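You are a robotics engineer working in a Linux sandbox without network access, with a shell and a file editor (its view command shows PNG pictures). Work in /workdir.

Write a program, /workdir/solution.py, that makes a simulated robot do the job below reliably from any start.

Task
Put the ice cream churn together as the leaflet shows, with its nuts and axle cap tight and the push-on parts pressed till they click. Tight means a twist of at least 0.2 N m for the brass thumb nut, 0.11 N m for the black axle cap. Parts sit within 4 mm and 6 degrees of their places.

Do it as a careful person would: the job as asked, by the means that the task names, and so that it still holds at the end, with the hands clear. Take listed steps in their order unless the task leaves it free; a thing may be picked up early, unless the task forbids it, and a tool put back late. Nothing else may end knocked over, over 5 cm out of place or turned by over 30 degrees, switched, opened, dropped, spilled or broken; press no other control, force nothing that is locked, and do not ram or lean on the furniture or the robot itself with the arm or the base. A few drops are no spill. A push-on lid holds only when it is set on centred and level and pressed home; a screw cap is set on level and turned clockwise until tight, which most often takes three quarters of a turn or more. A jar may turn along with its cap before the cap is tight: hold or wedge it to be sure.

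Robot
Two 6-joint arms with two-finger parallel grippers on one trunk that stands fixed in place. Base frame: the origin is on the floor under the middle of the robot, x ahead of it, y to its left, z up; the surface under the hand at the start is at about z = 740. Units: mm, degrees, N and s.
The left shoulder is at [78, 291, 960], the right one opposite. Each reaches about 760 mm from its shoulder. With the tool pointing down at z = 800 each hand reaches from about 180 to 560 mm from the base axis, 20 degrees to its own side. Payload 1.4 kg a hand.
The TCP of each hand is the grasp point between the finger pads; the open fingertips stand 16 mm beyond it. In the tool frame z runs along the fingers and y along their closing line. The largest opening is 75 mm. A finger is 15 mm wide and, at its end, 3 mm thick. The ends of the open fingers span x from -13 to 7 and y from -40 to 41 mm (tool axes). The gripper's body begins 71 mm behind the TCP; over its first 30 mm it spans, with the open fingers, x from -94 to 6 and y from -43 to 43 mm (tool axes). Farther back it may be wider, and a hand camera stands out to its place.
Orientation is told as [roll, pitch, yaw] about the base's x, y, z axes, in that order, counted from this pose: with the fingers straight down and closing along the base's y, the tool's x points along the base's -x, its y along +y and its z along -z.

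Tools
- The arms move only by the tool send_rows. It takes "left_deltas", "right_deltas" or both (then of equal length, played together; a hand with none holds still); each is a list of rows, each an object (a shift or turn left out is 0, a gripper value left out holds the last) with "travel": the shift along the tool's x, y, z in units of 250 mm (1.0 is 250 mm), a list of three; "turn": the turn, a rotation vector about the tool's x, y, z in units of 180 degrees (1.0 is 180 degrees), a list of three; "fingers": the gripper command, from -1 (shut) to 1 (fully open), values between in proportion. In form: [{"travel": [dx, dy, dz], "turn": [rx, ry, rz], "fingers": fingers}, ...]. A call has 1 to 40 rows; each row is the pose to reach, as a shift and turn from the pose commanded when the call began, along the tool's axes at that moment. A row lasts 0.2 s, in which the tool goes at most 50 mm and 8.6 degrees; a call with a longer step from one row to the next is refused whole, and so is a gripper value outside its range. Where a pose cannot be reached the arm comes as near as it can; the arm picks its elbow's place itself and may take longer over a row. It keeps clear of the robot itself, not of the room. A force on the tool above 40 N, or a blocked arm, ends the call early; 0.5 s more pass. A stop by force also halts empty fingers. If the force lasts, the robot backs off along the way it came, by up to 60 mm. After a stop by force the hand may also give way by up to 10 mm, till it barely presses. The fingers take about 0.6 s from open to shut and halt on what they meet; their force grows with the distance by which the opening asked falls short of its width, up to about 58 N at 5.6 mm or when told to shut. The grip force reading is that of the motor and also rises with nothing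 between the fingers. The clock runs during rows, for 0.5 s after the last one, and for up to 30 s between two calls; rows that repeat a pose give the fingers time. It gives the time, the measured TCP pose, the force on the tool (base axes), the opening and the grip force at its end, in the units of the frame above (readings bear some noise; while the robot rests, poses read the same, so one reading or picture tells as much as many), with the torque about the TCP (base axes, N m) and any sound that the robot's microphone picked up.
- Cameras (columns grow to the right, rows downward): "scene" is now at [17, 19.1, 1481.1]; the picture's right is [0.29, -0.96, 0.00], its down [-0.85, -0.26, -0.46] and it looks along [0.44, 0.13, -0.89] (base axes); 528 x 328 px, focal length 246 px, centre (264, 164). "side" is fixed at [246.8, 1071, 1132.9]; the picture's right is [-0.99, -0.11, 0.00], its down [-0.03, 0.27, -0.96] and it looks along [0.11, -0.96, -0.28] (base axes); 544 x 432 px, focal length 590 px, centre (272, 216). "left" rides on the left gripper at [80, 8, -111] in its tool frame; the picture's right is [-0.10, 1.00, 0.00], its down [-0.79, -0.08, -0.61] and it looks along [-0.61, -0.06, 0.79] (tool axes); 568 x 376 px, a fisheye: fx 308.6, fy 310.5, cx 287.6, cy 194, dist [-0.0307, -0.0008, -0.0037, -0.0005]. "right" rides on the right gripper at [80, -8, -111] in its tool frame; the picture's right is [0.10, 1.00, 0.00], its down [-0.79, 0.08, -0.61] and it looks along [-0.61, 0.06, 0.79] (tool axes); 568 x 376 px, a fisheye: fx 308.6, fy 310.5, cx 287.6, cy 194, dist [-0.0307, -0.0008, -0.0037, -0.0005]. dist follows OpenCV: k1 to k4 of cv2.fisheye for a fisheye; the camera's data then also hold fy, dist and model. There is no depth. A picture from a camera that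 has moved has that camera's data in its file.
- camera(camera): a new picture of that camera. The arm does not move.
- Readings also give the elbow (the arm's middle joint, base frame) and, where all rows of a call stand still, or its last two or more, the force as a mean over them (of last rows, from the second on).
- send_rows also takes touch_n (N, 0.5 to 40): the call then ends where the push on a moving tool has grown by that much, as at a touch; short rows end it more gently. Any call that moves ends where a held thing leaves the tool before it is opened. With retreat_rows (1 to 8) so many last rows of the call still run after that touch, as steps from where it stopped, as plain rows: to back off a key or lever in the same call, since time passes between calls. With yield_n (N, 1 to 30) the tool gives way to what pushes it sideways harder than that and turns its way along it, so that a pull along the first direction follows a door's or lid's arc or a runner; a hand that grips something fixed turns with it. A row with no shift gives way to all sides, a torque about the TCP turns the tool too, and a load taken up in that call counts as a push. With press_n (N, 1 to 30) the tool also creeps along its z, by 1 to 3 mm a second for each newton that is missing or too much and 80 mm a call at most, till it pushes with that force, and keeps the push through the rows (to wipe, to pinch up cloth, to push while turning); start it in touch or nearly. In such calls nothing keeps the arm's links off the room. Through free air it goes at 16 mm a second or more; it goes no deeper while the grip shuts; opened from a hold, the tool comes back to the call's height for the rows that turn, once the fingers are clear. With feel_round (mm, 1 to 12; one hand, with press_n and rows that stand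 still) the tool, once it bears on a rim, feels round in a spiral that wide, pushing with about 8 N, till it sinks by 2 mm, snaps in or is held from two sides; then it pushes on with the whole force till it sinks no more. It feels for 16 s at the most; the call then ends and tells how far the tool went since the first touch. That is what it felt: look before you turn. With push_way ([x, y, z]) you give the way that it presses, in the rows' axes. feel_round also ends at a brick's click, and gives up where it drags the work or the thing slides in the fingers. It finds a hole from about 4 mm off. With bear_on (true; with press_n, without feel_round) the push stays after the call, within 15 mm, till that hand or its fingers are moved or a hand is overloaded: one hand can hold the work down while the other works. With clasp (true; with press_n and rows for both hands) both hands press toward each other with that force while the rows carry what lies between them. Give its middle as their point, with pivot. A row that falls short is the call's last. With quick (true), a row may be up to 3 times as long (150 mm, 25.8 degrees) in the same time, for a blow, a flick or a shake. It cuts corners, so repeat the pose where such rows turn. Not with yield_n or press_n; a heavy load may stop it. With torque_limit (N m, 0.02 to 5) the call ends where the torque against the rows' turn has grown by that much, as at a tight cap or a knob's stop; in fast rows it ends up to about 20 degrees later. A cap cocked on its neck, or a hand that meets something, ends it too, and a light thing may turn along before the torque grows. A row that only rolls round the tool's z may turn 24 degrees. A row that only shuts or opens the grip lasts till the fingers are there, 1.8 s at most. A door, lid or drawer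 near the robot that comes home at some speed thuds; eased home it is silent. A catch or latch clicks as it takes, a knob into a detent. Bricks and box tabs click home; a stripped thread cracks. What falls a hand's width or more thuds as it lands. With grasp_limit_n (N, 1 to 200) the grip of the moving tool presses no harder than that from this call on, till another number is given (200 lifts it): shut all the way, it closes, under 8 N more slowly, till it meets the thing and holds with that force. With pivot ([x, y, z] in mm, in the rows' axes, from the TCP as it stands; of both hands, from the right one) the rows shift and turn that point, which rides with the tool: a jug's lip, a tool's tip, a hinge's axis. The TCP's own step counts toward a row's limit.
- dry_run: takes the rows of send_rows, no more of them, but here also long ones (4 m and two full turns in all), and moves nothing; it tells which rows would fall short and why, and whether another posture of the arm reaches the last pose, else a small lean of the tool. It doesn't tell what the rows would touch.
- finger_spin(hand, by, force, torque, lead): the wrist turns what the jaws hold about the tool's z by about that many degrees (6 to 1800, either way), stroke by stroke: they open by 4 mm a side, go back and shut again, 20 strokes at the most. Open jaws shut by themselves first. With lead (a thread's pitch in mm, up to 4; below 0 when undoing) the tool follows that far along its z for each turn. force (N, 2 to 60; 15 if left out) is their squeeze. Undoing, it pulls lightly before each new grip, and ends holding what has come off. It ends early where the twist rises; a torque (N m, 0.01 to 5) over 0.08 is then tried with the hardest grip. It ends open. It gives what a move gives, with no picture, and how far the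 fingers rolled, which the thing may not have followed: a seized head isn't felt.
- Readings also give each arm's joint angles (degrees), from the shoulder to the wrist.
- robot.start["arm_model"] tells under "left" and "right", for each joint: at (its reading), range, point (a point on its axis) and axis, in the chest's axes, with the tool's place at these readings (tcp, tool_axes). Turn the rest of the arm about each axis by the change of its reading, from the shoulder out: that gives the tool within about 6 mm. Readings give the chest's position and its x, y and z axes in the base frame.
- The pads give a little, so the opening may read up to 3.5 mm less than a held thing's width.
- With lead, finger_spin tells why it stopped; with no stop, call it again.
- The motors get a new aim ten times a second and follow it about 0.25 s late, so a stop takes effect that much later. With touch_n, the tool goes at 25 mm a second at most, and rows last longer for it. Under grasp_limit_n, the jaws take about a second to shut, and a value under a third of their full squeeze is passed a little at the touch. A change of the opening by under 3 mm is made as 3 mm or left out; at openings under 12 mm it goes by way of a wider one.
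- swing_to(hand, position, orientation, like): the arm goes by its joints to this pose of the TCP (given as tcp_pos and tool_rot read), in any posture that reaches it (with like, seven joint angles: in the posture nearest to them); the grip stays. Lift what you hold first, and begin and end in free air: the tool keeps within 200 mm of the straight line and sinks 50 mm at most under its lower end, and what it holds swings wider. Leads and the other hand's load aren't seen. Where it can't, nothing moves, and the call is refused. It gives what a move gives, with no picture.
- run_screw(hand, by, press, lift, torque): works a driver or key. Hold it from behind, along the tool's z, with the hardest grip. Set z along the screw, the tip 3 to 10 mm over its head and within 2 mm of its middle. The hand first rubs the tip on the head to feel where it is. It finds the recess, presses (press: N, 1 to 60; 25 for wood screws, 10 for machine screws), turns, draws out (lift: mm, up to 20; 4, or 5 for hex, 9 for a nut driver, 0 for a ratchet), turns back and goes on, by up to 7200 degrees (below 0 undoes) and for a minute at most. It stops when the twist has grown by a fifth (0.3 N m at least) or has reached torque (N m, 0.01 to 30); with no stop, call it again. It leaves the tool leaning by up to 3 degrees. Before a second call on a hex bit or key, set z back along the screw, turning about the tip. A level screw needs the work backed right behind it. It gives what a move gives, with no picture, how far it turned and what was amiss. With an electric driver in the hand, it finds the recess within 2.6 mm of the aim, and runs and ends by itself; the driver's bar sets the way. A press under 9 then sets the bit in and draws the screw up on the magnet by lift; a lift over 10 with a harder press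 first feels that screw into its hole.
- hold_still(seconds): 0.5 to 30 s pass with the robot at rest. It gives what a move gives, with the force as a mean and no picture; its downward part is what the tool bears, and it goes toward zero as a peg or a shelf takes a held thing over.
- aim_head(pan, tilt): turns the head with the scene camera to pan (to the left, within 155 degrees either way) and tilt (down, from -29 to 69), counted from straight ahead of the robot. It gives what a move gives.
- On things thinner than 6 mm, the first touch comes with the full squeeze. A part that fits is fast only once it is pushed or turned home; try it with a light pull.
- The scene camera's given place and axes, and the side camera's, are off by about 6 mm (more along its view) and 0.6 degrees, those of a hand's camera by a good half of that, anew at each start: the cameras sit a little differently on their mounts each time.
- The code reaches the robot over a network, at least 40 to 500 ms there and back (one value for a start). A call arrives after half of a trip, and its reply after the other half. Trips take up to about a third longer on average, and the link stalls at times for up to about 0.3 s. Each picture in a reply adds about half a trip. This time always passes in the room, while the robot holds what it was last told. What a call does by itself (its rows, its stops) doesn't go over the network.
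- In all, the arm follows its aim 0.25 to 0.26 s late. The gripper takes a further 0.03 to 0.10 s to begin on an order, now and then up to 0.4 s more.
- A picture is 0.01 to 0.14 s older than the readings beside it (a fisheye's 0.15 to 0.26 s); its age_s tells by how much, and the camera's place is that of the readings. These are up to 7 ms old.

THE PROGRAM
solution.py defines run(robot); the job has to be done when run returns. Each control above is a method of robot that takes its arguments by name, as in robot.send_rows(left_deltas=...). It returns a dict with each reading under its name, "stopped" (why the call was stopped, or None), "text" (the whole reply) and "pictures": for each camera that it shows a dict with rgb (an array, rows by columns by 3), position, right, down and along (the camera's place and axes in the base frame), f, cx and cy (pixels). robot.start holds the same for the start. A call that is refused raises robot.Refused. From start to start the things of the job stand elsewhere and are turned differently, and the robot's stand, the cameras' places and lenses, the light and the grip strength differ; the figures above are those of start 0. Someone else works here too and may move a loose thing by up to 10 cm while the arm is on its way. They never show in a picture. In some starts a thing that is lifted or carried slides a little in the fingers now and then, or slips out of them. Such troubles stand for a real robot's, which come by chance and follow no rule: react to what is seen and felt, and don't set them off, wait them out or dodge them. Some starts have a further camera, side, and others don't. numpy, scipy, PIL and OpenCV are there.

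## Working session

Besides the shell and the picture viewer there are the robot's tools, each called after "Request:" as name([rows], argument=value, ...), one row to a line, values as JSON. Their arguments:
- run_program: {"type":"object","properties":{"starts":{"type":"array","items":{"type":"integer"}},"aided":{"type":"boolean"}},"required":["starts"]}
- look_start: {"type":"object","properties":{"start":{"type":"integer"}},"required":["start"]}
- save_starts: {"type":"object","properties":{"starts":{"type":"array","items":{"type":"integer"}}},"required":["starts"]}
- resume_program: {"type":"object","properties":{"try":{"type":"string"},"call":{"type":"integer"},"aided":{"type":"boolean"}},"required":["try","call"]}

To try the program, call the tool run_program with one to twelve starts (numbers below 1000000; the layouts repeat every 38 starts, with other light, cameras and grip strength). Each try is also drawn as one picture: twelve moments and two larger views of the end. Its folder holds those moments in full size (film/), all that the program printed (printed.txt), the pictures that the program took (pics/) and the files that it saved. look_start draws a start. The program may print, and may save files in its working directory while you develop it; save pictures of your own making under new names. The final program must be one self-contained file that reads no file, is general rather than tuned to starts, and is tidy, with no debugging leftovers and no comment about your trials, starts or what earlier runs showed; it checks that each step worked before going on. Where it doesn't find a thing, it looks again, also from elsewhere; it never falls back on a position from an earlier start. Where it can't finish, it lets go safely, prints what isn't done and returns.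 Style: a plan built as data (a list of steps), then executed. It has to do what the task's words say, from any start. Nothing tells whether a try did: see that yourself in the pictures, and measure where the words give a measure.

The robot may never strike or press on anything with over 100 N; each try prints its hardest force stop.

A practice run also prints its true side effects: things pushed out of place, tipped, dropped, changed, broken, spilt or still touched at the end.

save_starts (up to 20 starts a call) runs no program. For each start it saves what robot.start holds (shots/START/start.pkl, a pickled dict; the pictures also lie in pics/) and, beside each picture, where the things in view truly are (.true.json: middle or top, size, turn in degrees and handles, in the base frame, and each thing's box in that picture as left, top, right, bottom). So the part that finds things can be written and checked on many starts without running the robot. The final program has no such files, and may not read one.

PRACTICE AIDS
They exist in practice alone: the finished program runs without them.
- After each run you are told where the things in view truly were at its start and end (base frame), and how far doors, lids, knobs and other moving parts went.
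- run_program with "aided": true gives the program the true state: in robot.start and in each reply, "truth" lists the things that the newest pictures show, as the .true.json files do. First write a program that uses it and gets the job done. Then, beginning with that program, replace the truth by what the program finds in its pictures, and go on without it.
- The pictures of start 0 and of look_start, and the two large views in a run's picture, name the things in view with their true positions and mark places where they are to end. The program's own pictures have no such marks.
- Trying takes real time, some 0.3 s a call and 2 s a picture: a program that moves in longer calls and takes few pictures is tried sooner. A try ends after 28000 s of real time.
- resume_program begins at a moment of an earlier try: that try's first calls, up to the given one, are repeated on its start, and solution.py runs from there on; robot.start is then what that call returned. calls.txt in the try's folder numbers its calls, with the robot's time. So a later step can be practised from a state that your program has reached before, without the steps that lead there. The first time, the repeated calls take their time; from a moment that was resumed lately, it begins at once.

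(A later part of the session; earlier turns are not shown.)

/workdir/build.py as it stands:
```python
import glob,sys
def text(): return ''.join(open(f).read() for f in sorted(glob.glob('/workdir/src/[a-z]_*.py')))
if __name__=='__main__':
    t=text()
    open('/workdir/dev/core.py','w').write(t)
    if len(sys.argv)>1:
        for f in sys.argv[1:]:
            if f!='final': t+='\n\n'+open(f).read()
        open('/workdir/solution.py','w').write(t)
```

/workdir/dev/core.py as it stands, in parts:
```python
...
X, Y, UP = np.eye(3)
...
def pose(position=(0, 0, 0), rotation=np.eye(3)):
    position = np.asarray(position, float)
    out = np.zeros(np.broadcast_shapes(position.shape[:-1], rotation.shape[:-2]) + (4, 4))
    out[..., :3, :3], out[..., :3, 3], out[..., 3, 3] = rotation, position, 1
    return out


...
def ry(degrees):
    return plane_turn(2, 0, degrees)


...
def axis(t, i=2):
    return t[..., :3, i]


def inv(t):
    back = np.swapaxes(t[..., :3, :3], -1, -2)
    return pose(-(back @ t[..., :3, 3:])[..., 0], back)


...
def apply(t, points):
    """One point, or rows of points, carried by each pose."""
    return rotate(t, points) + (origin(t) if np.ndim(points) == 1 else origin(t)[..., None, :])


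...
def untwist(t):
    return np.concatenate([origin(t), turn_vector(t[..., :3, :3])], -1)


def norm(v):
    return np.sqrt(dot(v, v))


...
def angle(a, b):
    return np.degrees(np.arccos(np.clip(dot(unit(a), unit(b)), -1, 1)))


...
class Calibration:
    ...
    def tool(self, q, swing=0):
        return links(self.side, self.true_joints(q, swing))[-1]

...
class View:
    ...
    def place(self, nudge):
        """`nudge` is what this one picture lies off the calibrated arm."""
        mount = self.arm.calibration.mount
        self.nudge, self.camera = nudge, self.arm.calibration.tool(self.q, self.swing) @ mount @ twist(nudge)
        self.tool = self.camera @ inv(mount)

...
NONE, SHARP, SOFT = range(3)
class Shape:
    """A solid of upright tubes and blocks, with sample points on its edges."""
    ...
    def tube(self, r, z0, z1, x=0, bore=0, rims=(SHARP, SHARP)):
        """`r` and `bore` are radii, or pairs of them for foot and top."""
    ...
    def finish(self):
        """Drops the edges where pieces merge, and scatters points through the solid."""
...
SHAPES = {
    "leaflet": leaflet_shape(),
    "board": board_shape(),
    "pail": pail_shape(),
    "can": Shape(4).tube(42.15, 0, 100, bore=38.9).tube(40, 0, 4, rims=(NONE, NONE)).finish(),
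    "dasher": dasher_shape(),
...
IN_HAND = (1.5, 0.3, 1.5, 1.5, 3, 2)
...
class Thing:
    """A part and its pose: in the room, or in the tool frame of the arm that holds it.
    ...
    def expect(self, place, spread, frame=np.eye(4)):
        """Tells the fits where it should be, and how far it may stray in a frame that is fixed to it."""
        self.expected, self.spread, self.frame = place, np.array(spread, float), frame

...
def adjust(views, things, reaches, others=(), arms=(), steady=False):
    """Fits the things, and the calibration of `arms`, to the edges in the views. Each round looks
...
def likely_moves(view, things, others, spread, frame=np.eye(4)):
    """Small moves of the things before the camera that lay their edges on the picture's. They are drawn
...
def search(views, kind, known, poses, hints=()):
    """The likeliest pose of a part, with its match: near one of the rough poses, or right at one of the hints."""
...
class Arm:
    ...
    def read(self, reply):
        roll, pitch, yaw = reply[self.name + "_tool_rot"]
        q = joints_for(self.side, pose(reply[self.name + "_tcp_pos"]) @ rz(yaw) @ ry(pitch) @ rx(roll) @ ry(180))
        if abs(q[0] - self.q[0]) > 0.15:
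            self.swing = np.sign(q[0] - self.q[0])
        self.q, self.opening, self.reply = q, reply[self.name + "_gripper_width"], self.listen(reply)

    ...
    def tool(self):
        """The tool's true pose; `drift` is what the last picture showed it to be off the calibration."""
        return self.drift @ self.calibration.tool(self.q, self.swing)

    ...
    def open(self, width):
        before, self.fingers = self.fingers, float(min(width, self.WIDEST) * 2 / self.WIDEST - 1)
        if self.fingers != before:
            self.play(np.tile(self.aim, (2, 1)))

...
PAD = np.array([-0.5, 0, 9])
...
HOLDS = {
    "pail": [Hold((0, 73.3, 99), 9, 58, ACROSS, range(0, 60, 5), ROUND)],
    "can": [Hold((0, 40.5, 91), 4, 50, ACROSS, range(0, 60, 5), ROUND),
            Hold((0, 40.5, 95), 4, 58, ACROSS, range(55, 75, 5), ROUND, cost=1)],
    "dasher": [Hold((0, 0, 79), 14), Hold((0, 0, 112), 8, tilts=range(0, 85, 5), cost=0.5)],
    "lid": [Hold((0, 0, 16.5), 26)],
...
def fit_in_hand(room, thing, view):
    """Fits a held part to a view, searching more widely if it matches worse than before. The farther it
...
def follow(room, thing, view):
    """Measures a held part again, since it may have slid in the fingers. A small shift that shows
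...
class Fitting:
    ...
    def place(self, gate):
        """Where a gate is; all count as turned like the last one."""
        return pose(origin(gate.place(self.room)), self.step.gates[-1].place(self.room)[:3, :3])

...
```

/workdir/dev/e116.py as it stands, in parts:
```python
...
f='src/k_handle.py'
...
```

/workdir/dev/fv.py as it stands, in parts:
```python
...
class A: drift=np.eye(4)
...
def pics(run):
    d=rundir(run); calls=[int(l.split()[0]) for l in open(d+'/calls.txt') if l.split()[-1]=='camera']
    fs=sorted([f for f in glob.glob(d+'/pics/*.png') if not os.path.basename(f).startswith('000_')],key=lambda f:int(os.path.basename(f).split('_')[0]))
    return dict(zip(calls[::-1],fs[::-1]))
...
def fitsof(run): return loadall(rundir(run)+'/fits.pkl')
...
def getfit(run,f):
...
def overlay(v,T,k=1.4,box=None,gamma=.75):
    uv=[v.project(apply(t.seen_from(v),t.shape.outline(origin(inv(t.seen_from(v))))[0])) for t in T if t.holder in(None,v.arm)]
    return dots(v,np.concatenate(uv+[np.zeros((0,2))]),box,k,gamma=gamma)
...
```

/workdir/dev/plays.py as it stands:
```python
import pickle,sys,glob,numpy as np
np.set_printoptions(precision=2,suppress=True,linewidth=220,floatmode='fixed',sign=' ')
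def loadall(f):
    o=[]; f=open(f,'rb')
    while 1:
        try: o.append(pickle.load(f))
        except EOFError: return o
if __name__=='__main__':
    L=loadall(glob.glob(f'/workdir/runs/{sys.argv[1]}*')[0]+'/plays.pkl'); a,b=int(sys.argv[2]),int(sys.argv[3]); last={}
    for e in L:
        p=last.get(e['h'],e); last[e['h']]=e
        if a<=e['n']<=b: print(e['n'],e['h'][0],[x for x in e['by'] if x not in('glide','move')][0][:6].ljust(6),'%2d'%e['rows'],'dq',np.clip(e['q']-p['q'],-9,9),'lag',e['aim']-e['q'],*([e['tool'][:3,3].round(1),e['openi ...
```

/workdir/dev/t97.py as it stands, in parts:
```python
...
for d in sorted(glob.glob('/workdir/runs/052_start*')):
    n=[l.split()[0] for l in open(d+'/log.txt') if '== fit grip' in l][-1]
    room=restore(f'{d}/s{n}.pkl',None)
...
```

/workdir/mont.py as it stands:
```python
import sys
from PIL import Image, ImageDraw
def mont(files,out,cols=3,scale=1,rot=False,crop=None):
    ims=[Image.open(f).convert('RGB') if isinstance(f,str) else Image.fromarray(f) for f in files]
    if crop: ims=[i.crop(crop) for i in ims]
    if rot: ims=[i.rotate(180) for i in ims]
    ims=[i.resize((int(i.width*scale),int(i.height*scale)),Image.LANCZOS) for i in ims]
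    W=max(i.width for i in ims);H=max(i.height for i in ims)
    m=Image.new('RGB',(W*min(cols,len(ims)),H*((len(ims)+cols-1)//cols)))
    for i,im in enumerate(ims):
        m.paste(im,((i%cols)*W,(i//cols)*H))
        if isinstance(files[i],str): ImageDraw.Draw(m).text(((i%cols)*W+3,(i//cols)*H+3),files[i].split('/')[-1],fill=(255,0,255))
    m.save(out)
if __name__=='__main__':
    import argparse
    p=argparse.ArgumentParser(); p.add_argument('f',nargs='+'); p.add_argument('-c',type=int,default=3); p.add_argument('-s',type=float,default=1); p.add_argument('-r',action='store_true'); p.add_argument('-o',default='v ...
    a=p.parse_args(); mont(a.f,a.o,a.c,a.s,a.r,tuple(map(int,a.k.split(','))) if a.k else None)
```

View /workdir/v/a.png

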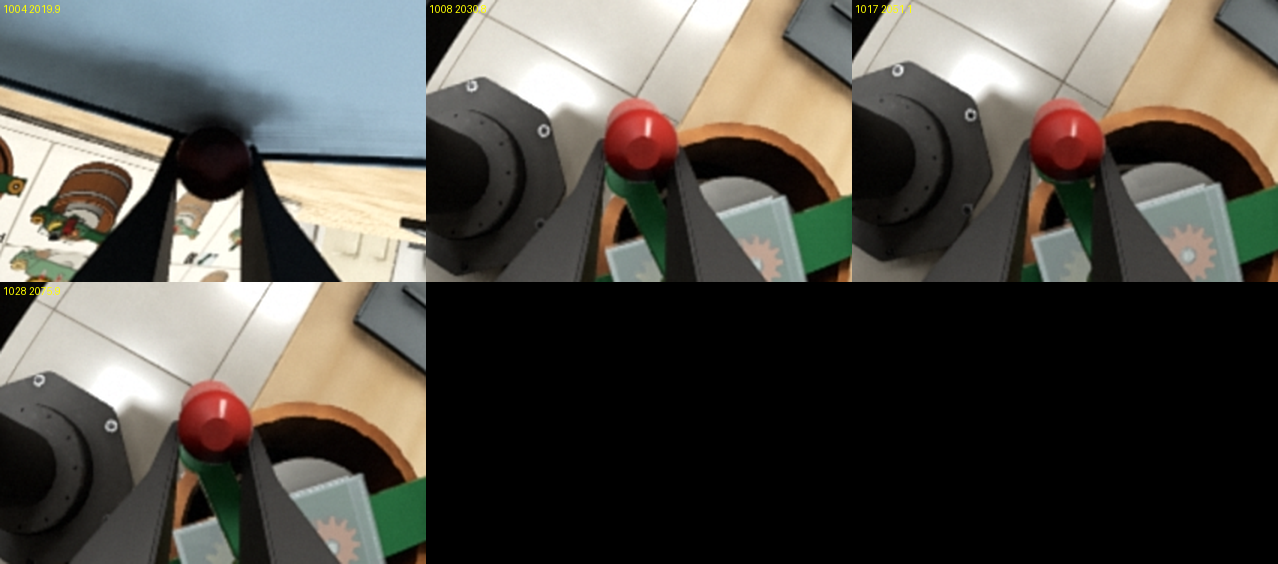

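```bash
cd /workdir && cat dev/fv.py; cat src/e_fit.py | sed -n 1,200p
```

```text
"""python3 dev/fv.py RUN call [call...] : whole-picture overlays of the last fit that used that view"""
from offh import *
from plays import loadall
import json
from PIL import Image
class A: drift=np.eye(4)
def rundir(r): return glob.glob(f'/workdir/runs/{r}*')[0] if '_' not in r else f'/workdir/runs/{r.replace("_","_start")}'
@cache
def pics(run):
    d=rundir(run); calls=[int(l.split()[0]) for l in open(d+'/calls.txt') if l.split()[-1]=='camera']
    fs=sorted([f for f in glob.glob(d+'/pics/*.png') if not os.path.basename(f).startswith('000_')],key=lambda f:int(os.path.basename(f).split('_')[0]))
    return dict(zip(calls[::-1],fs[::-1]))
@cache
def fitsof(run): return loadall(rundir(run)+'/fits.pkl')
def picture(run,n):
    f=pics(run)[n]; p=json.load(open(f[:-4]+'.json')); p['rgb']=np.array(Image.open(f).convert('RGB')); return p
def getfit(run,f):
    arms={}; V=[]
    for v in f['views']:
        if v['n'] not in pics(run): continue
        a=arms.setdefault(v['h'],A()); a.name=v['h']; a.side=SIDES[a.name]; a.calibration=Calibration(a.side,*v['cal']); a.q=v['q']; a.swing=v['swing']; a.opening=v['opening']
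        w=View(a,picture(run,v['n'])); w.place(v['nudge']); w.truth=v['truth']; w.n=v['n']; V.append(w)
    T=[]
    for t in f['things']:
        th=Thing(t['kind'],t['pose']); th.holder=t['holder'] and arms.get(t['holder'],A()); th.fit=t['fit']; th.match=t['match']; th.farther=t.get('farther',0); th.expect(*t['prior']); T.append(th)
    return V,T
def lastfit(run,n,by=None): return [f for f in fitsof(run) if f['views'][-1]['n']==n and by in (None,f['by'])][-1]
def overlay(v,T,k=1.4,box=None,gamma=.75):
    uv=[v.project(apply(t.seen_from(v),t.shape.outline(origin(inv(t.seen_from(v))))[0])) for t in T if t.holder in(None,v.arm)]
    return dots(v,np.concatenate(uv+[np.zeros((0,2))]),box,k,gamma=gamma)
if __name__=='__main__':
    ims=[]
    for a in sys.argv[1:]:
        if '_' in a: run=a; continue
        V,T=getfit(run,lastfit(run,int(a))); v=V[-1]
        T2=[t for t in T if t.fit or t.holder]
        print(a,[(t.kind,round(t.match,2),t.visible(v,T).shape[1]) for t in T2])
        ims.append(overlay(v,T2))
    mont(ims,'/workdir/v/a.png',2)


# ---------------------------------------------------------------- fitting shapes to pictures

# How far a thing may be off where it is expected: shifts along and turns about x, y and z.
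LOOSE = (8, 8, 5, 5, 5, 30)
SEATED = (2, 2, 0.7, 0.3, 0.3, 2)
IN_HAND = (1.5, 0.3, 1.5, 1.5, 3, 2)
FIXED = (0.01,) * 6


def carry(t):
    """Matrix that tells a small shift and turn of the frame `t` in the frame around it."""
    r = t[:3, :3]
    return np.block([[r, np.radians(np.cross(origin(t), r.T).T)], [0 * r, r]])


def edge_offsets(view, pixels, normals, reach):
    """How far from each pixel the picture has an edge, along the normal, and how strong that is."""
    steps = np.arange(-reach - 1, reach + 1.01, 0.5)
    across = pixels[:, None] + steps[:, None] * normals[:, None]
    along = (normals[:, ::-1] * [-1.2, 1.2])[:, None]
    strips = sample(view.smooth, np.array([across - along, across, across + along])).astype(np.float32)
    rise = norm((strips[:, :, 2:] - strips[:, :, :-2]).mean(0))
    slant = norm(strips[2] - strips[0])[:, 2:-2] / 2.4
    before, peak, after, steps = rise[:, :-2], rise[:, 1:-1], rise[:, 2:], steps[2:-2]
    crest = (peak > before) & (peak >= after) & (peak > 4 + slant)
    merit = np.sqrt(peak) * np.exp(-1.4 * (steps / reach) ** 2) * crest
    best = np.arange(len(pixels)), merit.argmax(1)
    shift = (before - after)[best] / np.minimum((before - 2 * peak + after)[best], -1e-6) / 4
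    return np.where(merit[best] > 0, [steps[best[1]] + shift, peak[best]], 0)


def edge_terms(view, placed, points, directions, reach, masked=True):
    """For edge points of a thing that is `placed` in the camera's frame: how each moves with the
    thing, how far it is off the picture's edge (px), and how much it counts."""
    p = apply(placed, points)
    seen = sample(view.clear, view.project(p)) >= masked
    pixels = view.project(p[seen])
    slopes = (view.project(p[seen, None] + 0.01 * placed[:3, :3].T) - pixels[:, None]) / 0.01
    normals = unit((directions[seen, :, None] * slopes).sum(1))[:, ::-1] * [-1, 1]
    slopes = dot(slopes, normals[:, None])
    offsets, strength = edge_offsets(view, pixels, normals, reach)
    scale = 0.15 + 0.25 * reach
    weights = strength ** 2 / (strength ** 2 + 100) / (scale ** 2 + offsets ** 2)
    return np.c_[slopes, np.radians(np.cross(points[seen], slopes))], offsets, weights


def calibrate_mount(arm, views):
    """Finds where the fingers truly stand before their camera."""
    points, directions = finger_shape(views[0].opening).edges.transpose(1, 0, 2)
    mount = arm.calibration.mount
    for reach in (24, 16, 10, 6, 4, 2, 2, 1.5):
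        terms = [edge_terms(view, inv(mount), points, directions, reach, masked=False) for view in views]
        slopes, offsets, weights = map(np.concatenate, zip(*terms))
        normal = slopes.T * weights @ slopes + np.diag([0, 0, 0, 50, 50, 50])
        mount = twist(-np.linalg.solve(normal, slopes.T * weights @ offsets)) @ mount
    arm.calibration = Calibration(arm.side, mount)


class Thing:
    """A part and its pose: in the room, or in the tool frame of the arm that holds it.

    A held part is seen from one side only; it looks `farther` from the camera than it is. `hints` are
    poses off the table at which it is also looked for, and `home` is where it was taken from. `step` is the
    step of the plan that fits it, `misses` how often that has failed, and `turned` how far it has been screwed on.
    """

    def __init__(self, kind, place):
        self.kind, self.shape, self.pose, self.mounted = kind, SHAPES[kind], place, kind == "pail"
        self.holder, self.hold, self.farther, self.match, self.sightings = None, None, 0.0, 0.0, 0
        self.hints, self.home, self.step, self.misses, self.turned = [], place, None, 0, 0
        self.expect(place, LOOSE)

    @property
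    def middle(self):
        return apply(self.pose, self.shape.centre)

    @property
    def ray(self):
        """The way from its holder's camera to a held part."""
        return unit(self.middle - origin(self.holder.calibration.mount))

    def expect(self, place, spread, frame=np.eye(4)):
        """Tells the fits where it should be, and how far it may stray in a frame that is fixed to it."""
        self.expected, self.spread, self.frame = place, np.array(spread, float), frame

    def expect_at_rest(self, spread):
        """Expects it flat on the table or on a board, if it nearly is."""
        up = self.pose[2, :3]
        flat = np.sign(up[2]) * UP if abs(up[2]) > 0.7 else unit(up * [1, 1, 0])
        place = self.pose @ pose(self.shape.centre, turn(np.degrees(np.cross(flat, up)))) @ pose(-self.shape.centre)
        foot = apply(place, self.shape.hull)[:, 2].min() if flat[2] < 1 else place[2, 3]
        drop = min(TABLE - foot, BOARD - foot, key=abs)
        if angle(up, flat) * self.shape.radius < 100 and abs(drop) < 6:
            self.expect(at(z=drop) @ place, (8, 8, spread, spread, spread, 30), pose(rotation=place[:3, :3].T))
        else:
            self.expect(self.pose, LOOSE)

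    def distance(self, points):
        return self.shape.distance(apply(inv(self.pose), points))

    def seen_from(self, view):
        if not self.holder:
            return inv(view.camera) @ self.pose
        return inv(view.arm.calibration.mount) @ pose(self.farther * self.ray) @ self.pose

    def visible(self, view, others):
        """Points and directions of its edges that the view may show."""
        placed = self.seen_from(view)
        middle = apply(placed, self.shape.centre)
        if self.holder not in (None, view.arm) or middle[2] + self.shape.radius < 0.55 * norm(middle) \
                or norm(middle) > 450 + 2 * self.shape.radius:
            return np.zeros((2, 0, 3))
        edges = self.shape.outline(origin(inv(placed)))
        for other in others:
            if other is not self and other.holder in (None, view.arm) and other.kind != "cover":
                there = other.seen_from(view)
                centre = apply(there, other.shape.centre)
                spans = other.shape.radius / norm(centre) + self.shape.radius / norm(middle)
                if np.radians(angle(centre, middle)) < 1.2 * spans:
                    edges = edges[:, ~other.shape.hides(apply(inv(there) @ placed, edges[0]), origin(inv(there)))]
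        return edges


def adjust(views, things, reaches, others=(), arms=(), steady=False):
    """Fits the things, and the calibration of `arms`, to the edges in the views. Each round looks
    for edges within its reach (px). Leaves in `match` the share of each thing's edges that were seen."""
    first_arm, first_view = 6 * len(things), 6 * len(things) + 18 * len(arms)
    size = first_view + 6 * len(views)
    for reach in reaches:
        normal, pull, tally = np.zeros((size, size)), np.zeros(size), np.zeros((len(things), 2))

        def add(rows, slopes, offsets, weights):
            normal[:] += rows.T @ (slopes.T * weights @ slopes) @ rows
            pull[:] += rows.T @ (slopes.T * weights @ offsets)

        for i, thing in enumerate(things):
            off = untwist(inv(thing.pose @ thing.frame) @ thing.expected @ thing.frame)
            add(np.eye(6, size, 6 * i), carry(inv(thing.frame)), off, 1 / (thing.spread ** 2 + off ** 2 / 6))
        for i, arm in enumerate(arms):
            add(np.eye(18, size, first_arm + 18 * i), np.eye(18),
                Calibration.USUAL - arm.calibration.errors, Calibration.SPREAD ** -2)
        moves = np.concatenate([np.zeros((len(views), 6, first_arm)), *[camera_slopes(arm, views) for arm in arms],
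                                np.eye(6 * len(views)).reshape(len(views), 6, -1)], -1)
        for j, view in enumerate(views):
            add(np.eye(6, size, first_view + 6 * j), np.eye(6), -view.nudge, view.scatter ** -2)
            for i, thing in enumerate(things):
                placed = thing.seen_from(view)
                slopes, offsets, weights = edge_terms(view, placed, *thing.visible(view, others), reach)
                if len(offsets):
                    rows = np.eye(6, size, 6 * i) - (0 if thing.holder else carry(inv(placed)) @ moves[j])
                    add(rows, slopes, offsets, weights / (1 + len(offsets) / 150))
                    tally[i] += (weights * (0.15 + 0.25 * reach) ** 2).sum(), len(offsets)
        step, free = np.zeros(size), first_view if steady else size
        step[:free] = np.linalg.solve(normal[:free, :free], pull[:free])
        for thing, change, (hits, count) in zip(things, step[:first_arm].reshape(-1, 6), tally):
            thing.pose, thing.match, thing.sightings = thing.pose @ twist(change), hits / (count + 10), count
        for arm, change in zip(arms, step[first_arm:first_view].reshape(-1, 18)):
            arm.calibration = arm.calibration.changed(change)
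        for view, change in zip(views, step[first_view:].reshape(-1, 6)):
            if not steady:
                view.place(view.nudge + change)
```

```bash
cd /workdir && python3 build.py && cd dev && python3 fv.py 055_270 1004 1008 1017 1028 && cat > t98.py <<'EOF'
from fv import *
np.set_printoptions(precision=1,suppress=True,linewidth=200)
run='055_270'; ims=[]
for n in 1004,1008,1017,1028:
    F=[f for f in fitsof(run) if f['by']=='fit_in_hand' and f['views'][0]['n']==n]
    V,T=getfit(run,F[0]); v=V[0]; t=[t for t in T if t.fit][0]
    print(n,len(F),[round([x for x in f['things'] if x['fit']][0]['match'],2) for f in F])
    best=(0,)
    for a in range(-32,33,8):
        R=[]
        t.pose=pose(PAD)@ry(a)@pose(-PAD)@t.expected; start=t.pose; mount=v.arm.calibration.mount
        for move in likely_moves(v,[t],T,(3,.3,3,1.5,2,2),inv(mount)@pose(PAD)):
            t.pose=mount@move@inv(mount)@start
            adjust([v],[t],(3,2,1.5),T,steady=True); R.append((t.match,t.pose))
        m,p=max(R,key=lambda r:r[0]); best=max(best,(m,p),key=lambda r:r[0])
        print('  ',a,round(m,2),untwist(inv(t.expected@t.frame)@p@t.frame))
    for p in [x for x in F[0]['things'] if x['fit']][0]['pose'],best[1]:
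        t.pose=p; ims.append(overlay(v,[t],3,(235,120,345,250)))
mont(ims,'/workdir/v/a.png',4)
EOF
python3 t98.py; grep -n '"grip"' ../src/d_shape.py
```

```text
1004 [('grip', 0.4, 40)]
1008 [('pail', 0.59, 143), ('bridge', 0.37, 250), ('cover', 0.56, 127), ('crank', 0.32, 101), ('grip', 0.44, 40)]
1017 [('pail', 0.6, 143), ('bridge', 0.34, 252), ('cover', 0.52, 128), ('crank', 0.42, 98), ('grip', 0.42, 41)]
1028 [('pail', 0.53, 136), ('bridge', 0.41, 249), ('cover', 0.59, 128), ('crank', 0.34, 95), ('grip', 0.36, 45)]
1004 2 [0.32, 0.4]
   -32 0.29 [ -0.9  -0.0  -0.8   0.8 -28.4   1.3]
   -24 0.21 [  6.2  -0.0   1.8  -1.2 -16.7  -1.9]
   -16 0.22 [ 3.8 -0.0  0.6 -1.2 -8.9 -1.8]
   -8 0.26 [ 3.7  0.2  0.4 -0.9 -8.4 -1.3]
   0 0.4 [-1.2  0.1  2.8  0.2 -0.4  0.3]
   8 0.41 [-1.3  0.1  2.8  0.2 -0.7  0.2]
   16 0.31 [ 3.1  0.2  0.8 -0.1 20.5 -0.1]
   24 0.34 [ 2.0  0.2  2.2 -0.6 22.9 -0.9]
   32 0.24 [ 2.1  0.2  2.5 -0.4 31.0 -0.6]
1008 2 [0.16, 0.44]
   -32 0.32 [  3.4   0.3   2.3   0.2 -28.8   0.1]
   -24 0.36 [  4.2   0.1   1.7   0.7 -12.5   1.3]
   -16 0.35 [  4.3   0.1   1.6   0.7 -12.6   1.3]
   -8 0.34 [  4.3   0.1   1.5   0.9 -12.4   1.4]
   0 0.52 [ 3.4  0.1  5.6  0.4  2.2  0.7]
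   8 0.42 [ 4.0  0.3  4.0 -0.5  0.2 -0.8]
   16 0.52 [  4.2   0.1   6.8   0.5  13.0   0.6]
   24 0.51 [ 5.5 -0.2  6.3  1.5 21.5  2.1]
   32 0.28 [ 2.2 -0.2  1.0  1.1 38.3  1.5]
1017 2 [0.42, 0.42]
   -32 0.31 [  3.7   0.3   1.3   0.2 -31.9   0.2]
   -24 0.27 [ 4.8  0.3  1.1 -0.3 -6.7 -0.8]
   -16 0.3 [ 5.2  0.1  0.9  0.2 -4.8  0.5]
   -8 0.49 [ 5.1  0.0  1.9  0.7 -0.2  1.0]
   0 0.49 [ 5.1  0.0  2.0  0.8 -0.0  1.2]
   8 0.46 [ 4.7  0.0  2.7  0.7 -0.5  1.1]
   16 0.49 [  4.0   0.2   7.3   0.3  13.3   0.3]
   24 0.4 [ 5.8 -0.1  6.1  1.2 21.3  1.7]
   32 0.27 [ 6.4 -0.2  3.6  1.0 23.0  1.3]
1028 2 [0.36, 0.37]
   -32 0.36 [  3.7   0.3   2.5   0.1 -25.6  -0.0]
   -24 0.25 [ 4.6  0.0  1.7  0.7 -8.0  1.3]
   -16 0.36 [ 4.7  0.0  1.6  0.8 -7.8  1.3]
   -8 0.4 [ 4.8  0.0  1.5  0.8 -7.9  1.3]
   0 0.47 [ 3.9  0.2  5.0  0.4  2.3  0.6]
   8 0.39 [ 4.4  0.3  3.7 -0.4  0.3 -0.6]
   16 0.4 [ 3.2  0.2  5.5  0.3 -0.7  0.3]
   24 0.54 [ 5.9 -0.1  6.0  1.1 21.3  1.6]
   32 0.28 [ 9.4  0.1 -6.0  1.1 28.0  1.6]
202:    "grip": grip_shape(),
```

View /workdir/v/a.png

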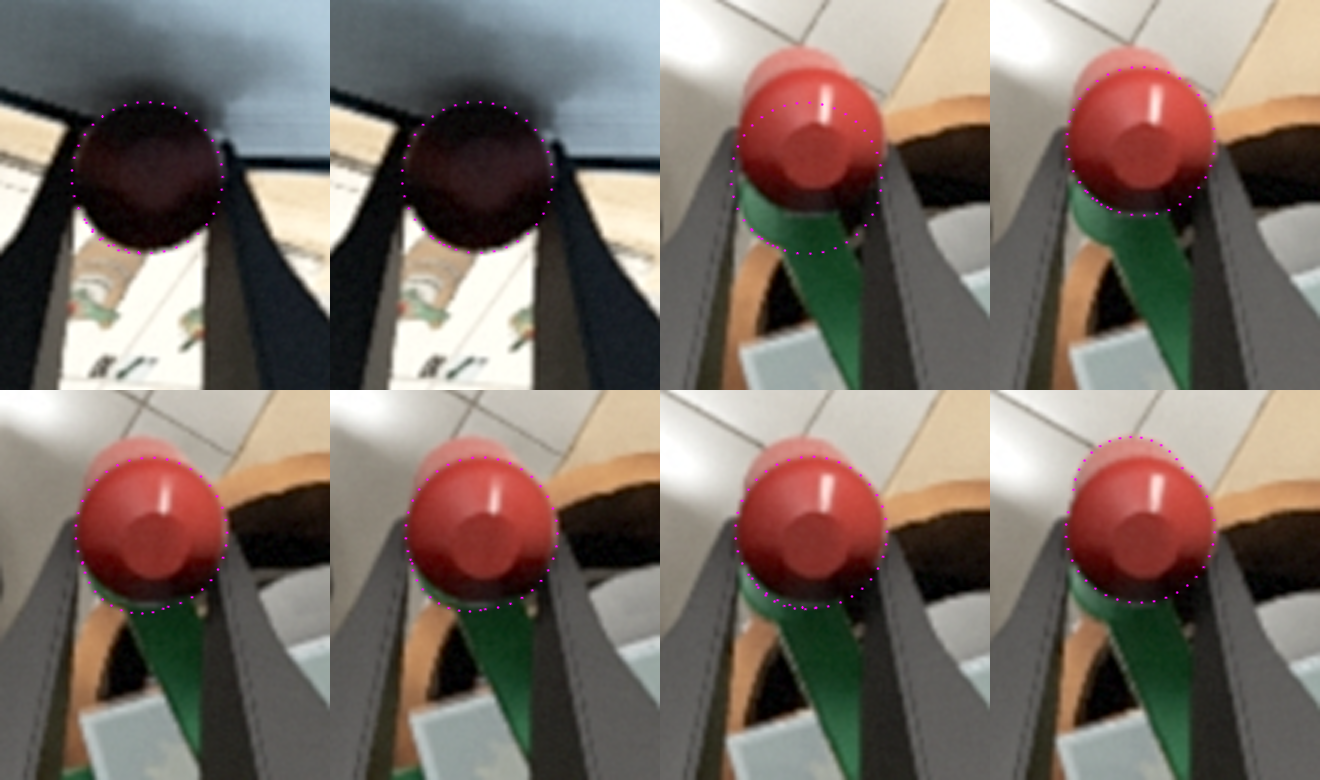

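```bash
cd /workdir/dev && cat > t99.py <<'EOF'
import re,glob,numpy as np,collections
N=collections.Counter()
for f in sorted(glob.glob('/workdir/runs/0[345]*/log.txt')):
    run=f.split('/')[3].replace('start','')
    if int(run[:3])<36: continue
    L=open(f).read().split('\n')
    for i,l in enumerate(L):
        m=re.search(r'approach ([a-z ]+) \(.*? t([\d.]+) m([\d.]+)\) T\(.*? t(\d+)\)',l)
        if not m: continue
        N[m[1]]+=1
        fo=re.search(r'follow \[(.*?)\]',L[i-1]); d=np.array(fo[1].split(),float) if fo else np.zeros(6)
        if abs(float(m[4])-float(m[2]))>4.5 or np.linalg.norm(d[:3])>3.5 or abs(d[4])>7:
            j=next(k for k in range(i,len(L)) if 'release' in L[k] or 'trouble' in L[k] or 'END' in L[k])
            print(run,l.split()[0],m[1],'est',m[2],'true',m[4],d[[0,2,4]],'pokes',sum('poke' in x for x in L[i:j]),'TROUBLE' if 'trouble' in L[j] else '')
print(N)
EOF
python3 t99.py; grep -n "^TINTS" -B2 -A22 ../src/*.py | cut -d- -f3- | cut -c1-150; grep -n "^def grip_shape" -A12 ../src/d_shape.py; grep -n "^class Shape" -A62 ../src/d_shape.py | cut -d- -f2-
```

```text
036_3 931 grip est 6.7 true 8 [2.9 2.2 7.3] pokes 1 
036_55 111 can est 1.4 true 1 [ 1.2  4.2 -1.4] pokes 2 
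036_56 1072 cap est 1.7 true 1 [5.3 6.6 1. ] pokes 3 
036_58 110 can est 3.5 true 4 [1.9 6.4 0. ] pokes 2 
037_70 261 bridge est 1.5 true 1 [-0.   6.1 -0.9] pokes 1 
038_112 266 bridge est 0.6 true 1 [ 0.2  3.6 -0.1] pokes 1 
038_112 313 nut est 2.0 true 8 [0. 0. 0.] pokes 2 
038_117 1012 grip est 2.0 true 6 [ 2.1  4.4 -1.7] pokes 1 
040_201 75 can est 1.0 true 1 [ 1.5  8.7 -0.2] pokes 2 
040_207 1013 grip est 0.4 true 9 [0. 0. 0.] pokes 14 TROUBLE
041_201 269 bridge est 1.6 true 16 [-0.2  4.6  0.3] pokes 14 TROUBLE
042_207 988 cap est 3.9 true 36 [-0.5 -0.2  3.9] pokes 2 
043_207 1051 grip est 7.1 true 6 [-2.2 -1.6  8. ] pokes 1 
045_120 1029 grip est 2.3 true 2 [-1.8  3.8 -1.6] pokes 1 
045_124 433 nut est 1.3 true 179 [0.1 0.1 1.5] pokes 2 
045_127 107 can est 1.3 true 1 [ 1.9  4.9 -0.9] pokes 2 
045_131 407 nut est 2.1 true 7 [0. 0. 0.] pokes 3 
045_131 1062 grip est 2.0 true 7 [-2.9 -1.4  0.1] pokes 1 
052_225 724 cover est 3.3 true 3 [-0.4  4.9 -2.8] pokes 2 
052_226 707 cover est 3.4 true 3 [ 2.7  4.7 -3.1] pokes 1 
052_226 969 grip est 1.6 true 9 [-3.9 -1.6  1.7] pokes 1 
052_230 511 nut est 0.7 true 6 [0. 0. 0.] pokes 2 
052_234 774 cover est 2.9 true 3 [ 2.6  5.2 -3.4] pokes 3 
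055_270 111 can est 0.1 true 0 [ 1.9  4.6 -0.8] pokes 2 
055_270 1008 grip est 2.1 true 20 [4.  4.4 2.4] pokes 14 TROUBLE
Counter({'nut': 149, 'bridge': 76, 'dasher': 75, 'cap': 75, 'grip': 75, 'can': 74, 'lid': 74, 'small gear': 74, 'large gear': 74, 'cover': 74, 'crank': 73})
PAPER = ANY_HUE, (0, 0.11), (4.9, 9)
GLARE = ANY_HUE, (0, 0.11), (5.35, 9)
../src/f_find.py:12:TINTS = {"pail": GREEN, "can": None, "dasher": None, "lid": None, "bridge": GREEN,
         "large gear": ((-92, -76), (0.5, 9), (0, 9)), "crank": GREEN, "nut": ((-86, -64), (0.5, 9), (0, 9)),
         "small gear": ((-64, -36), (0.65, 9), (0, 9)), "grip": ((-22, 15), (0.45, 9), (0, 9)),
         "cap": (ANY_HUE, (0, 0.4), (0, 4.3)), "cover": None}
# By how many degrees each part can be turned about its axis and look the same.
PERIODS = {"pail": 180, "can": 1, "dasher": 90, "lid": 1, "bridge": 360, "large gear": 360 / 23, "crank": 360,
           "nut": 1, "small gear": 360 / 13, "grip": 1, "cap": 1, "cover": 360}
SPINNING = ("dasher", "small gear", "large gear", "crank")
UPRIGHT, LYING = rx([0, 90])
RESTS = {kind: rx([0, 90, -90] if period == 360 else [0, 90]) for kind, period in PERIODS.items()}
# These parts have much the same outline when they are turned over; a plain face is the top. For each: the move
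# that turns it over, a line on its top, and how deep a shadow along that line tells of the underside.
TWO_FACED = {"nut": (at(z=21) @ rx(180), np.linspace([6, 0, 18.5], [11, 0, 18.5], 7), 0.07),
             "cap": (at(z=14) @ rx(180), np.linspace([-7, 0, 14], [7, 0, 14], 7), 0.35),
             "small gear": (at(z=10) @ rx(180), np.linspace([6, 0, 10], [10, 0, 10], 7), 9)}
GOOD_MATCH = 0.17


def tinted(rgb, tint):
    red, green, blue = np.moveaxis(np.log(rgb + np.float32(6)), -1, 0)
    hue = (np.degrees(np.arctan2(blue - green, red - green)) + 188) % 360 - 188
    values = hue, np.hypot(red - green, blue - green), green
    return np.all([(low <= value) & (value <= high) for value, (low, high) in zip(values, tint)], 0)
169:def grip_shape():
170-    s = Shape(2).tube(11, 0, 15, bore=4.5, rims=(SHARP, NONE)).tube((11, 12), 15, 30, rims=(NONE, SOFT))
171-    return s.tube((12, 8), 30, 36, rims=(NONE, SOFT)).tube((8, 1), 36, 38, rims=(NONE, NONE)).finish()
172-
173-
174-def leaflet_shape():
175-    s = Shape(100)
176-    for z in range(0, 270, 45):
177-        s.block((0.36 * z, 193), (-210, 210), (z, z + 45))
178-    return s.finish()
179-
180-
181-def finger_shape(opening):
9:class Shape:
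    """A solid of upright tubes and blocks, with sample points on its edges."""

    def __init__(self, step):
        self.step, self.tubes, self.blocks = step, [], []
        self.edges, self.soft_edges, self.walls = np.zeros((0, 2, 3)), np.zeros((0, 2, 3)), np.zeros((0, 5))

    def spaced(self, length):
        count = max(1, int(length / self.step + 0.01))
        return (np.arange(count)[:, None] + 0.5) / count

    def lines(self, *corners):
        corners = np.array(corners, float)
        for a, b in zip(corners, corners[1:]):
            points = a + self.spaced(norm(b - a)) * (b - a)
            self.edges = np.r_[self.edges, np.stack([points, 0 * points + unit(b - a)], 1)]
        return self

    def ring(self, r, z, x=0, rim=SHARP):
        turns = rz(360 * self.spaced(max(2 * np.pi * r, 14 * self.step))[:, 0])
        points = np.stack([r * axis(turns, 0) + [x, 0, z], axis(turns, 1)], 1)
        if rim == SHARP:
            self.edges = np.r_[self.edges, points]
        elif rim == SOFT:
            self.soft_edges = np.r_[self.soft_edges, points]
        return self

    def tube(self, r, z0, z1, x=0, bore=0, rims=(SHARP, SHARP)):
        """`r` and `bore` are radii, or pairs of them for foot and top."""
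        r, bore = np.broadcast_to(r, 2), np.broadcast_to(bore, 2)
        self.tubes.append((x, z0, z1, r, bore))
        for radius, z, rim in zip([*r, *bore], (z0, z1) * 2, rims * 2):
            if radius:
                self.ring(radius, z, x, rim)
        height, flare = self.spaced(z1 - z0) * (z1 - z0), (r[1] - r[0]) / (z1 - z0)
        self.walls = np.r_[self.walls, [x, 0, z0, r[0], flare] + height * [0, 0, 1, flare, 0]]
        return self

    def block(self, *spans):
        low, high = np.sort(spans).T
        self.blocks.append(((low + high) / 2, (high - low) / 2))
        for a, b in itertools.combinations(itertools.product(*spans), 2):
            if np.not_equal(a, b).sum() == 1:
                self.lines(a, b)
        return self

    def finish(self):
        """Drops the edges where pieces merge, and scatters points through the solid."""
        points, along = self.edges[:, :1], self.edges[:, 1:]
        around = np.radians(np.arange(5, 360, 15))[:, None]
        across = unit(np.cross(along, [0.3, 0.5, 0.8]))
        probes = points + 0.3 * (np.cos(around) * across + np.sin(around) * np.cross(along, across))
        filled = (self.distance(probes) < 0).mean(1)
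        self.edges = self.edges[(abs(filled - 0.5) > 0.1) & (filled < 0.95)]
        self.hull = np.r_[self.edges[:, 0], self.soft_edges[:, 0],
                          *[self.walls[:, :3] + self.walls[:, 3:4] * way for way in (X, -X, Y, -Y)]]
        low, high = self.hull.min(0), self.hull.max(0)
        self.centre = (low + high) / 2
        self.radius = norm(self.hull - self.centre).max()
        cloud = np.random.default_rng(0).uniform(low, high, (6000, 3))
        self.core = cloud[self.distance(cloud) < -0.7]
        return self
```

```bash
cd /workdir/dev && sed -n 72,110p ../src/d_shape.py; grep -n "^def agreement" -A16 ../src/f_find.py; cat > t100.py <<'EOF'
from fv import *
import re,pickle
D=[]
for f in sorted(glob.glob('/workdir/runs/0[345]*/log.txt')):
    run=f.split('/')[3].replace('start','')
    if int(run[:3])<36 or int(run[:3]) in (46,47): continue
    L=open(f).read().split('\n')
    for i,l in enumerate(L):
        if '== fit grip' not in l: continue
        n0=int(l.split()[0]); n1=next(int(x.split()[0]) for x in L[i:] if 'release' in x or 'trouble' in x or 'END' in x or 'snap' in x)
        F=[f for f in fitsof(run) if n0-3<=f['views'][0]['n']<=n1]
        ns=sorted({f['views'][0]['n'] for f in F if f['by']=='fit_in_hand'})[:5]
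        seq=[]
        for n in ns:
            h=[f for f in F if f['views'][0]['n']==n and f['by']=='fit_in_hand']
            k=[f for f in F if f['views'][0]['n']==n][-1]
            seq.append((n,h[0],k['views'][0]))
        if seq and seq[0][0]<n0 and seq[0][2]['truth'] and seq[0][0] in pics(run): D.append((run,seq))
    fitsof.cache_clear()
pickle.dump(D,open('grips.pkl','wb')); print(len(D))
ims=[]
for run,seq in D[::2]:
    if len(seq)>1:
        V,T=getfit(run,seq[1][1]); ims.append(overlay(V[0],[],1.4,(228,115,348,245)))
mont(ims,'/workdir/v/a.png',8)
EOF
python3 t100.py
```

```text
    def distance(self, p):
        """Distance of points from the solid, negative inside."""
        gaps = [abs(p - centre) - half for centre, half in self.blocks]
        for x, z0, z1, r, bore in self.tubes:
            out, z = np.hypot(p[..., 0] - x, p[..., 1]), p[..., 2]
            wall = out - np.interp(z, (z0, z1), r)
            if bore[0]:
                wall = np.maximum(wall, np.interp(z, (z0, z1), bore) - out)
            gaps.append(np.stack([wall, np.maximum(z0 - z, z - z1)], -1))
        return np.min([norm(np.maximum(g, 0)) + np.minimum(g.max(-1), 0) for g in gaps], 0)

    def hides(self, p, eye, skin=0.15):
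        """Whether the solid stands between each point and the eye."""
        way, hidden = eye - p + 1e-6, np.zeros(len(p), bool)
        for centre, half in self.blocks:
            middle, span = (centre - p) / way, (half - skin) / abs(way)
            hidden |= np.maximum((middle - span).max(1), 0) < np.minimum((middle + span).min(1), 1)
        for x, z0, z1, r, bore in self.tubes:
            start = p - x * X
            ends = np.sort(np.clip(([[z0 + skin], [z1 - skin]] - p[:, 2]) / way[:, 2], 0, 1), 0)
            nearest = np.clip(-dot(start[:, :2], way[:, :2]) / dot(way[:, :2], way[:, :2]), *ends)
            stops = start + np.r_[ends, [nearest]][..., None] * way
            out, z = norm(stops[..., :2]), stops[..., 2]
            through = (out < np.interp(z, (z0, z1), bore) + skin).all(0)
            hidden |= (ends[0] < ends[1]) & (out < np.interp(z, (z0, z1), r) - skin).any(0) & ~through
        return hidden

    def outline(self, eye):
        """Points and directions of the edges and contours that the eye sees."""
        middle, r, flare = self.walls[:, :3], self.walls[:, 3:4], self.walls[:, 4:]
        cosine = (r[:, 0] + flare[:, 0] * (eye - middle)[:, 2]) / (norm((eye - middle)[:, :2]) + 1e-6)
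        soft = self.soft_edges[:, 0]
        found = [self.edges, self.soft_edges[self.distance(soft + unit(soft - eye)) > 0.01]]
        for sign in (-1, 1):
            out = axis(rz(heading(eye - middle) + sign * np.degrees(np.arccos(np.clip(cosine, -1, 1)))), 0)
            found.append(np.stack([middle + r * out, unit(flare * out + UP)], 1)[abs(cosine) < 0.95])
        found = np.concatenate(found)
        found = found[abs(dot(found[:, 1], unit(eye - found[:, 0]))) < 0.97]
        return found[~self.hides(found[:, 0], eye)].transpose(1, 0, 2)
60:def agreement(view, placed, points, directions):
61-    """How many edge points lie along the picture's edges at each placing, and how many are in sight."""
62-    pixels = view.project(apply(placed, points))
63-    u, v = np.moveaxis(view.project(apply(placed, points + directions)) - pixels, -1, 0)
64-    straight, slanted, seen = np.moveaxis(sample(view.grain, pixels / 2 - 0.25), -1, 0)
65-    return (((u * u - v * v) * straight + 2 * u * v * slanted) / (u * u + v * v + 1e-6)).sum(1), seen.sum(1)
66-
67-
68-def edge_score(views, kind, poses):
69-    """How well the pictures' edges run along those of a part at each of the poses."""
70-    shape, tally = SHAPES[kind], np.zeros((2, len(poses)))
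71-    for view in views:
72-        middle = apply(inv(view.camera), apply(poses, shape.centre))
73-        near = np.flatnonzero((norm(middle) < 450 + 2 * shape.radius) & (middle[:, 2] > 0.55 * norm(middle)))
74-        if len(near):
75-            placed = np.float32(inv(view.camera) @ poses[near])
76-            ways = np.int32(np.round(2 * unit(origin(inv(placed)) - shape.centre))) + 2
74
```

View /workdir/v/a.png

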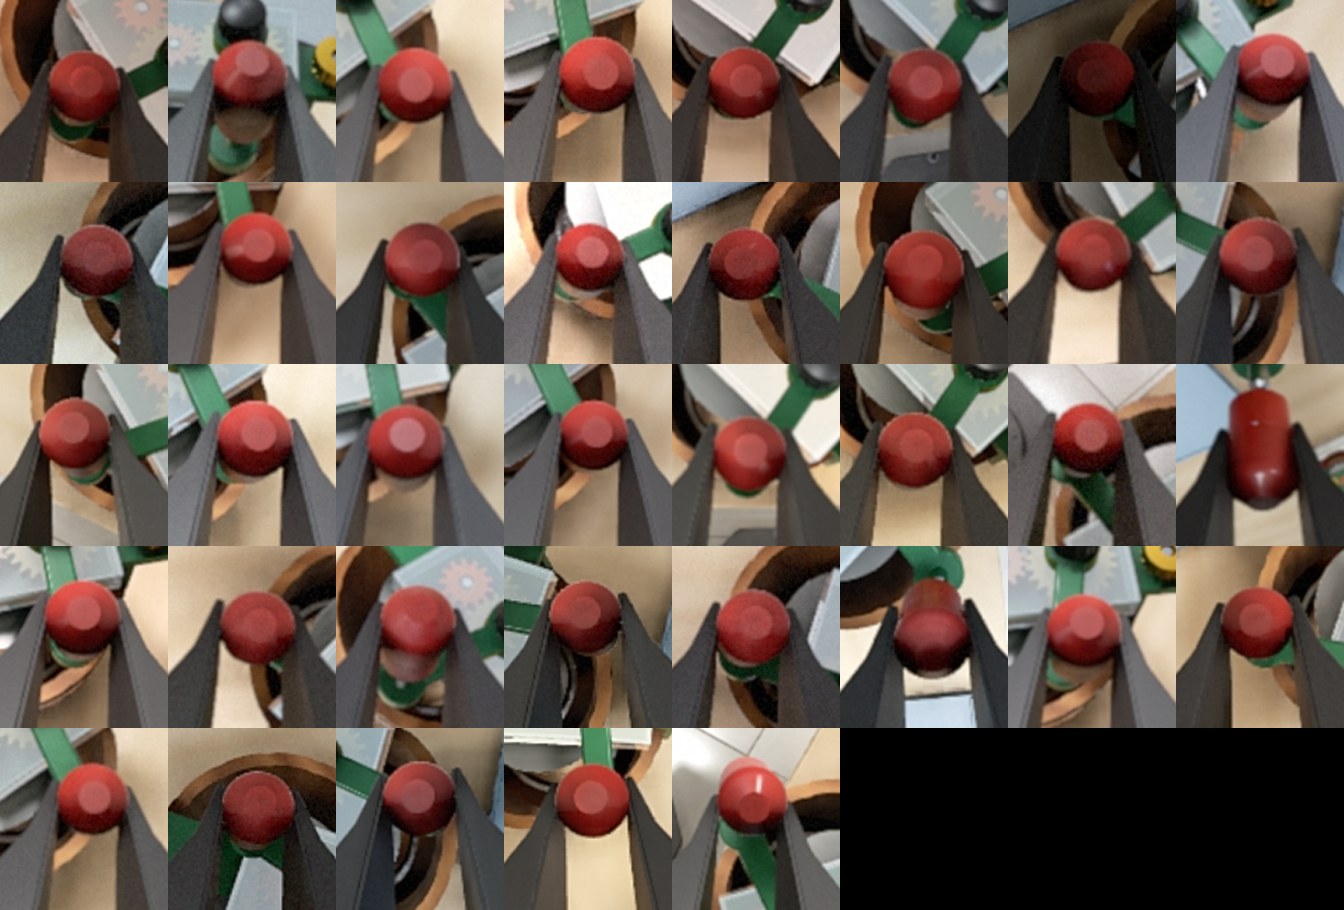

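```bash
cd /workdir/dev && nproc; cat offh.py | head -20; cat > t101.py <<'EOF'
from fv import *
import pickle,offh
from multiprocessing import Pool
np.set_printoptions(precision=1,suppress=True,linewidth=200)
D=pickle.load(open('grips.pkl','rb'))
def shape(r=5,mid=(8,36),rim=SHARP,zb=30):
    s=Shape(2).tube(11,0,15,bore=4.5,rims=(SHARP,NONE)).tube((11,12),15,zb,rims=(NONE,SOFT))
    return s.tube((12,mid[0]),zb,mid[1],rims=(NONE,SOFT)).tube((mid[0],r),mid[1],38,rims=(NONE,rim)).finish()
VAR={'old':SHAPES['grip'],'r4.5':shape(4.5),'r5':shape(5),'r5.5':shape(5.5),'r5 9,35':shape(5,(9,35.5)),'r5 z28':shape(5,(9,35.5),zb=28)}
def load(run,seq):
    out=[]
    for n,h,last in seq:
        V,T=getfit(run,h); v=V[0]; v.place(last['nudge']); out.append((v,[t for t in T if t.fit][0]))
    return out
def replay(S,sh):
    v,t0=S[0]; t=Thing('grip',t0.expected); t.shape=sh; t.holder=v.arm; t.expect(t0.expected,IN_HAND,t0.frame); t.match=.42; t.hold=HOLDS['grip'][0]; room=A(); room.things=[t]
    t.farther=np.clip(fit_in_hand(room,t,v)[0],-3.5,3.5); t.pose=pose(-t.farther*t.ray)@t.pose; t.expect(t.pose,IN_HAND,t.frame); R=[]
    for v,_ in S[1:]:
        t.holder=v.arm; follow(room,t,v); w=v.tool@t.pose
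        T=[x for x in v.truth if x['name'].endswith('grip')]
        if T: R.append((angle(axis(w),UP),T[0]['tilt'],t.match,*(apply(w,sh.centre)-T[0]['centre'])))
    return np.array(R).reshape(-1,6)
def job(a):
    S=load(*a); return {k:replay(S,sh) for k,sh in VAR.items()}
def report(Rs):
    for k in Rs[0]:
        R=np.concatenate([r[k] for r in Rs]); e=abs(R[:,0]-R[:,1])
        print(k,'tilt err mean %.2f >4: %d/%d match %.2f centre sd'%(e.mean(),(e>4).sum(),len(e),R[:,2].mean()),R[:,3:].std(0),[(d[0],r[k][:,0].round().astype(int).tolist(),r[k][:,1].astype(int).tolist()) for d,r in zip(D,Rs) if len(r[k]) and abs(r[k][:,0]-r[k][:,1]).max()>5])
if __name__=='__main__':
    with Pool(4) as p: report(p.map(job,D))
EOF
time timeout 570 python3 t101.py
```

```text
2
import os; os.environ["OPENBLAS_NUM_THREADS"]="1"
import sys; sys.path.insert(0,'/workdir'); sys.path.insert(0,'/workdir/dev')
from build import text
OFFLINE=1
exec(text()); exec(open('/workdir/dev/hooks.py').read())
from mont import mont
import glob
def dots(v,uv,box=None,k=2.5,col=(255,0,255),gamma=1,im=None):
    l,t,r,b=box or (0,0,568,376)
    if im is None: im=cv2.resize((255*(v.rgb[t:b,l:r]/255)**gamma).astype(np.uint8),None,fx=k,fy=k,interpolation=cv2.INTER_CUBIC)
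    for p in (uv-[l,t]+.5)*k-.5: cv2.circle(im,tuple((p*16).round().astype(int)),10,col,-1,cv2.LINE_AA,4)
    return im
def crop(v,th,T,size=300,show=True,pad=1.25,gamma=.7):
    pl=th.seen_from(v); c=apply(pl,th.shape.centre); r=int(np.clip(310*th.shape.radius*pad/norm(c),10,180)); u=np.clip(v.project(c).round().astype(int),[r,r],[568-r,376-r])
    uv=[v.project(apply(t.seen_from(v),t.shape.outline(origin(inv(t.seen_from(v))))[0])) for t in T if t.holder in(None,v.arm)] if show else []
    return dots(v,np.concatenate(uv+[np.zeros((0,2))]),(u[0]-r,u[1]-r,u[0]+r,u[1]+r),size/2/r,gamma=gamma)
old tilt err mean 1.92 >4: 21/161 match 0.43 centre sd [ 1.0  1.2  1.2] [('036_3', [16, 7], [8, 2]), ('037_67', [1, 6], [1, 1]), ('040_207', [0, 1, 1, 2], [9, 9, 8, 8]), ('045_131', [2, 1], [7, 7]), ('052_226', [2, 2], [9, 8]), ('055_265', [1, 7], [1, 1]), ('055_270', [2, 3, 3, 4], [20, 18, 22, 20])]
r4.5 tilt err mean 1.92 >4: 21/161 match 0.43 centre sd [ 1.0  1.2  1.2] [('036_3', [16, 7], [8, 2]), ('037_67', [1, 6], [1, 1]), ('040_207', [0, 1, 1, 2], [9, 9, 8, 8]), ('045_131', [2, 1], [7, 7]), ('052_226', [2, 2], [9, 8]), ('055_265', [1, 7], [1, 1]), ('055_270', [2, 3, 3, 4], [20, 18, 22, 20])]
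r5 tilt err mean 1.58 >4: 11/161 match 0.42 centre sd [ 1.0  1.2  1.3] [('037_67', [1, 6], [1, 1]), ('040_207', [1, 1, 1, 1], [9, 9, 8, 8]), ('055_265', [1, 6], [1, 1]), ('055_270', [2, 3, 3, 3], [20, 18, 22, 20])]
r5.5 tilt err mean 1.45 >4: 14/161 match 0.38 centre sd [ 1.1  1.3  1.2] [('037_67', [0, 6], [1, 1]), ('038_113', [6, 7], [2, 2]), ('055_270', [13, 14, 6, 5], [20, 18, 22, 20])]
r5 9,35 tilt err mean 1.43 >4: 9/161 match 0.42 centre sd [ 1.0  1.2  1.4] [('037_67', [1, 6], [1, 1]), ('055_265', [1, 7], [1, 1]), ('055_270', [2, 0, 3, 4], [20, 18, 22, 20])]
r5 z28 tilt err mean 1.74 >4: 14/161 match 0.42 centre sd [ 1.0  1.2  1.3] [('038_113', [6, 7], [2, 2]), ('038_90', [9, 5], [1, 2]), ('040_207', [1, 1, 1, 0], [9, 9, 8, 8]), ('052_226', [1, 5], [9, 8]), ('055_270', [1, 3, 4, 4], [20, 18, 22, 20])]
real	0m11.785s
user	0m22.069s
sys	0m0.699s
```

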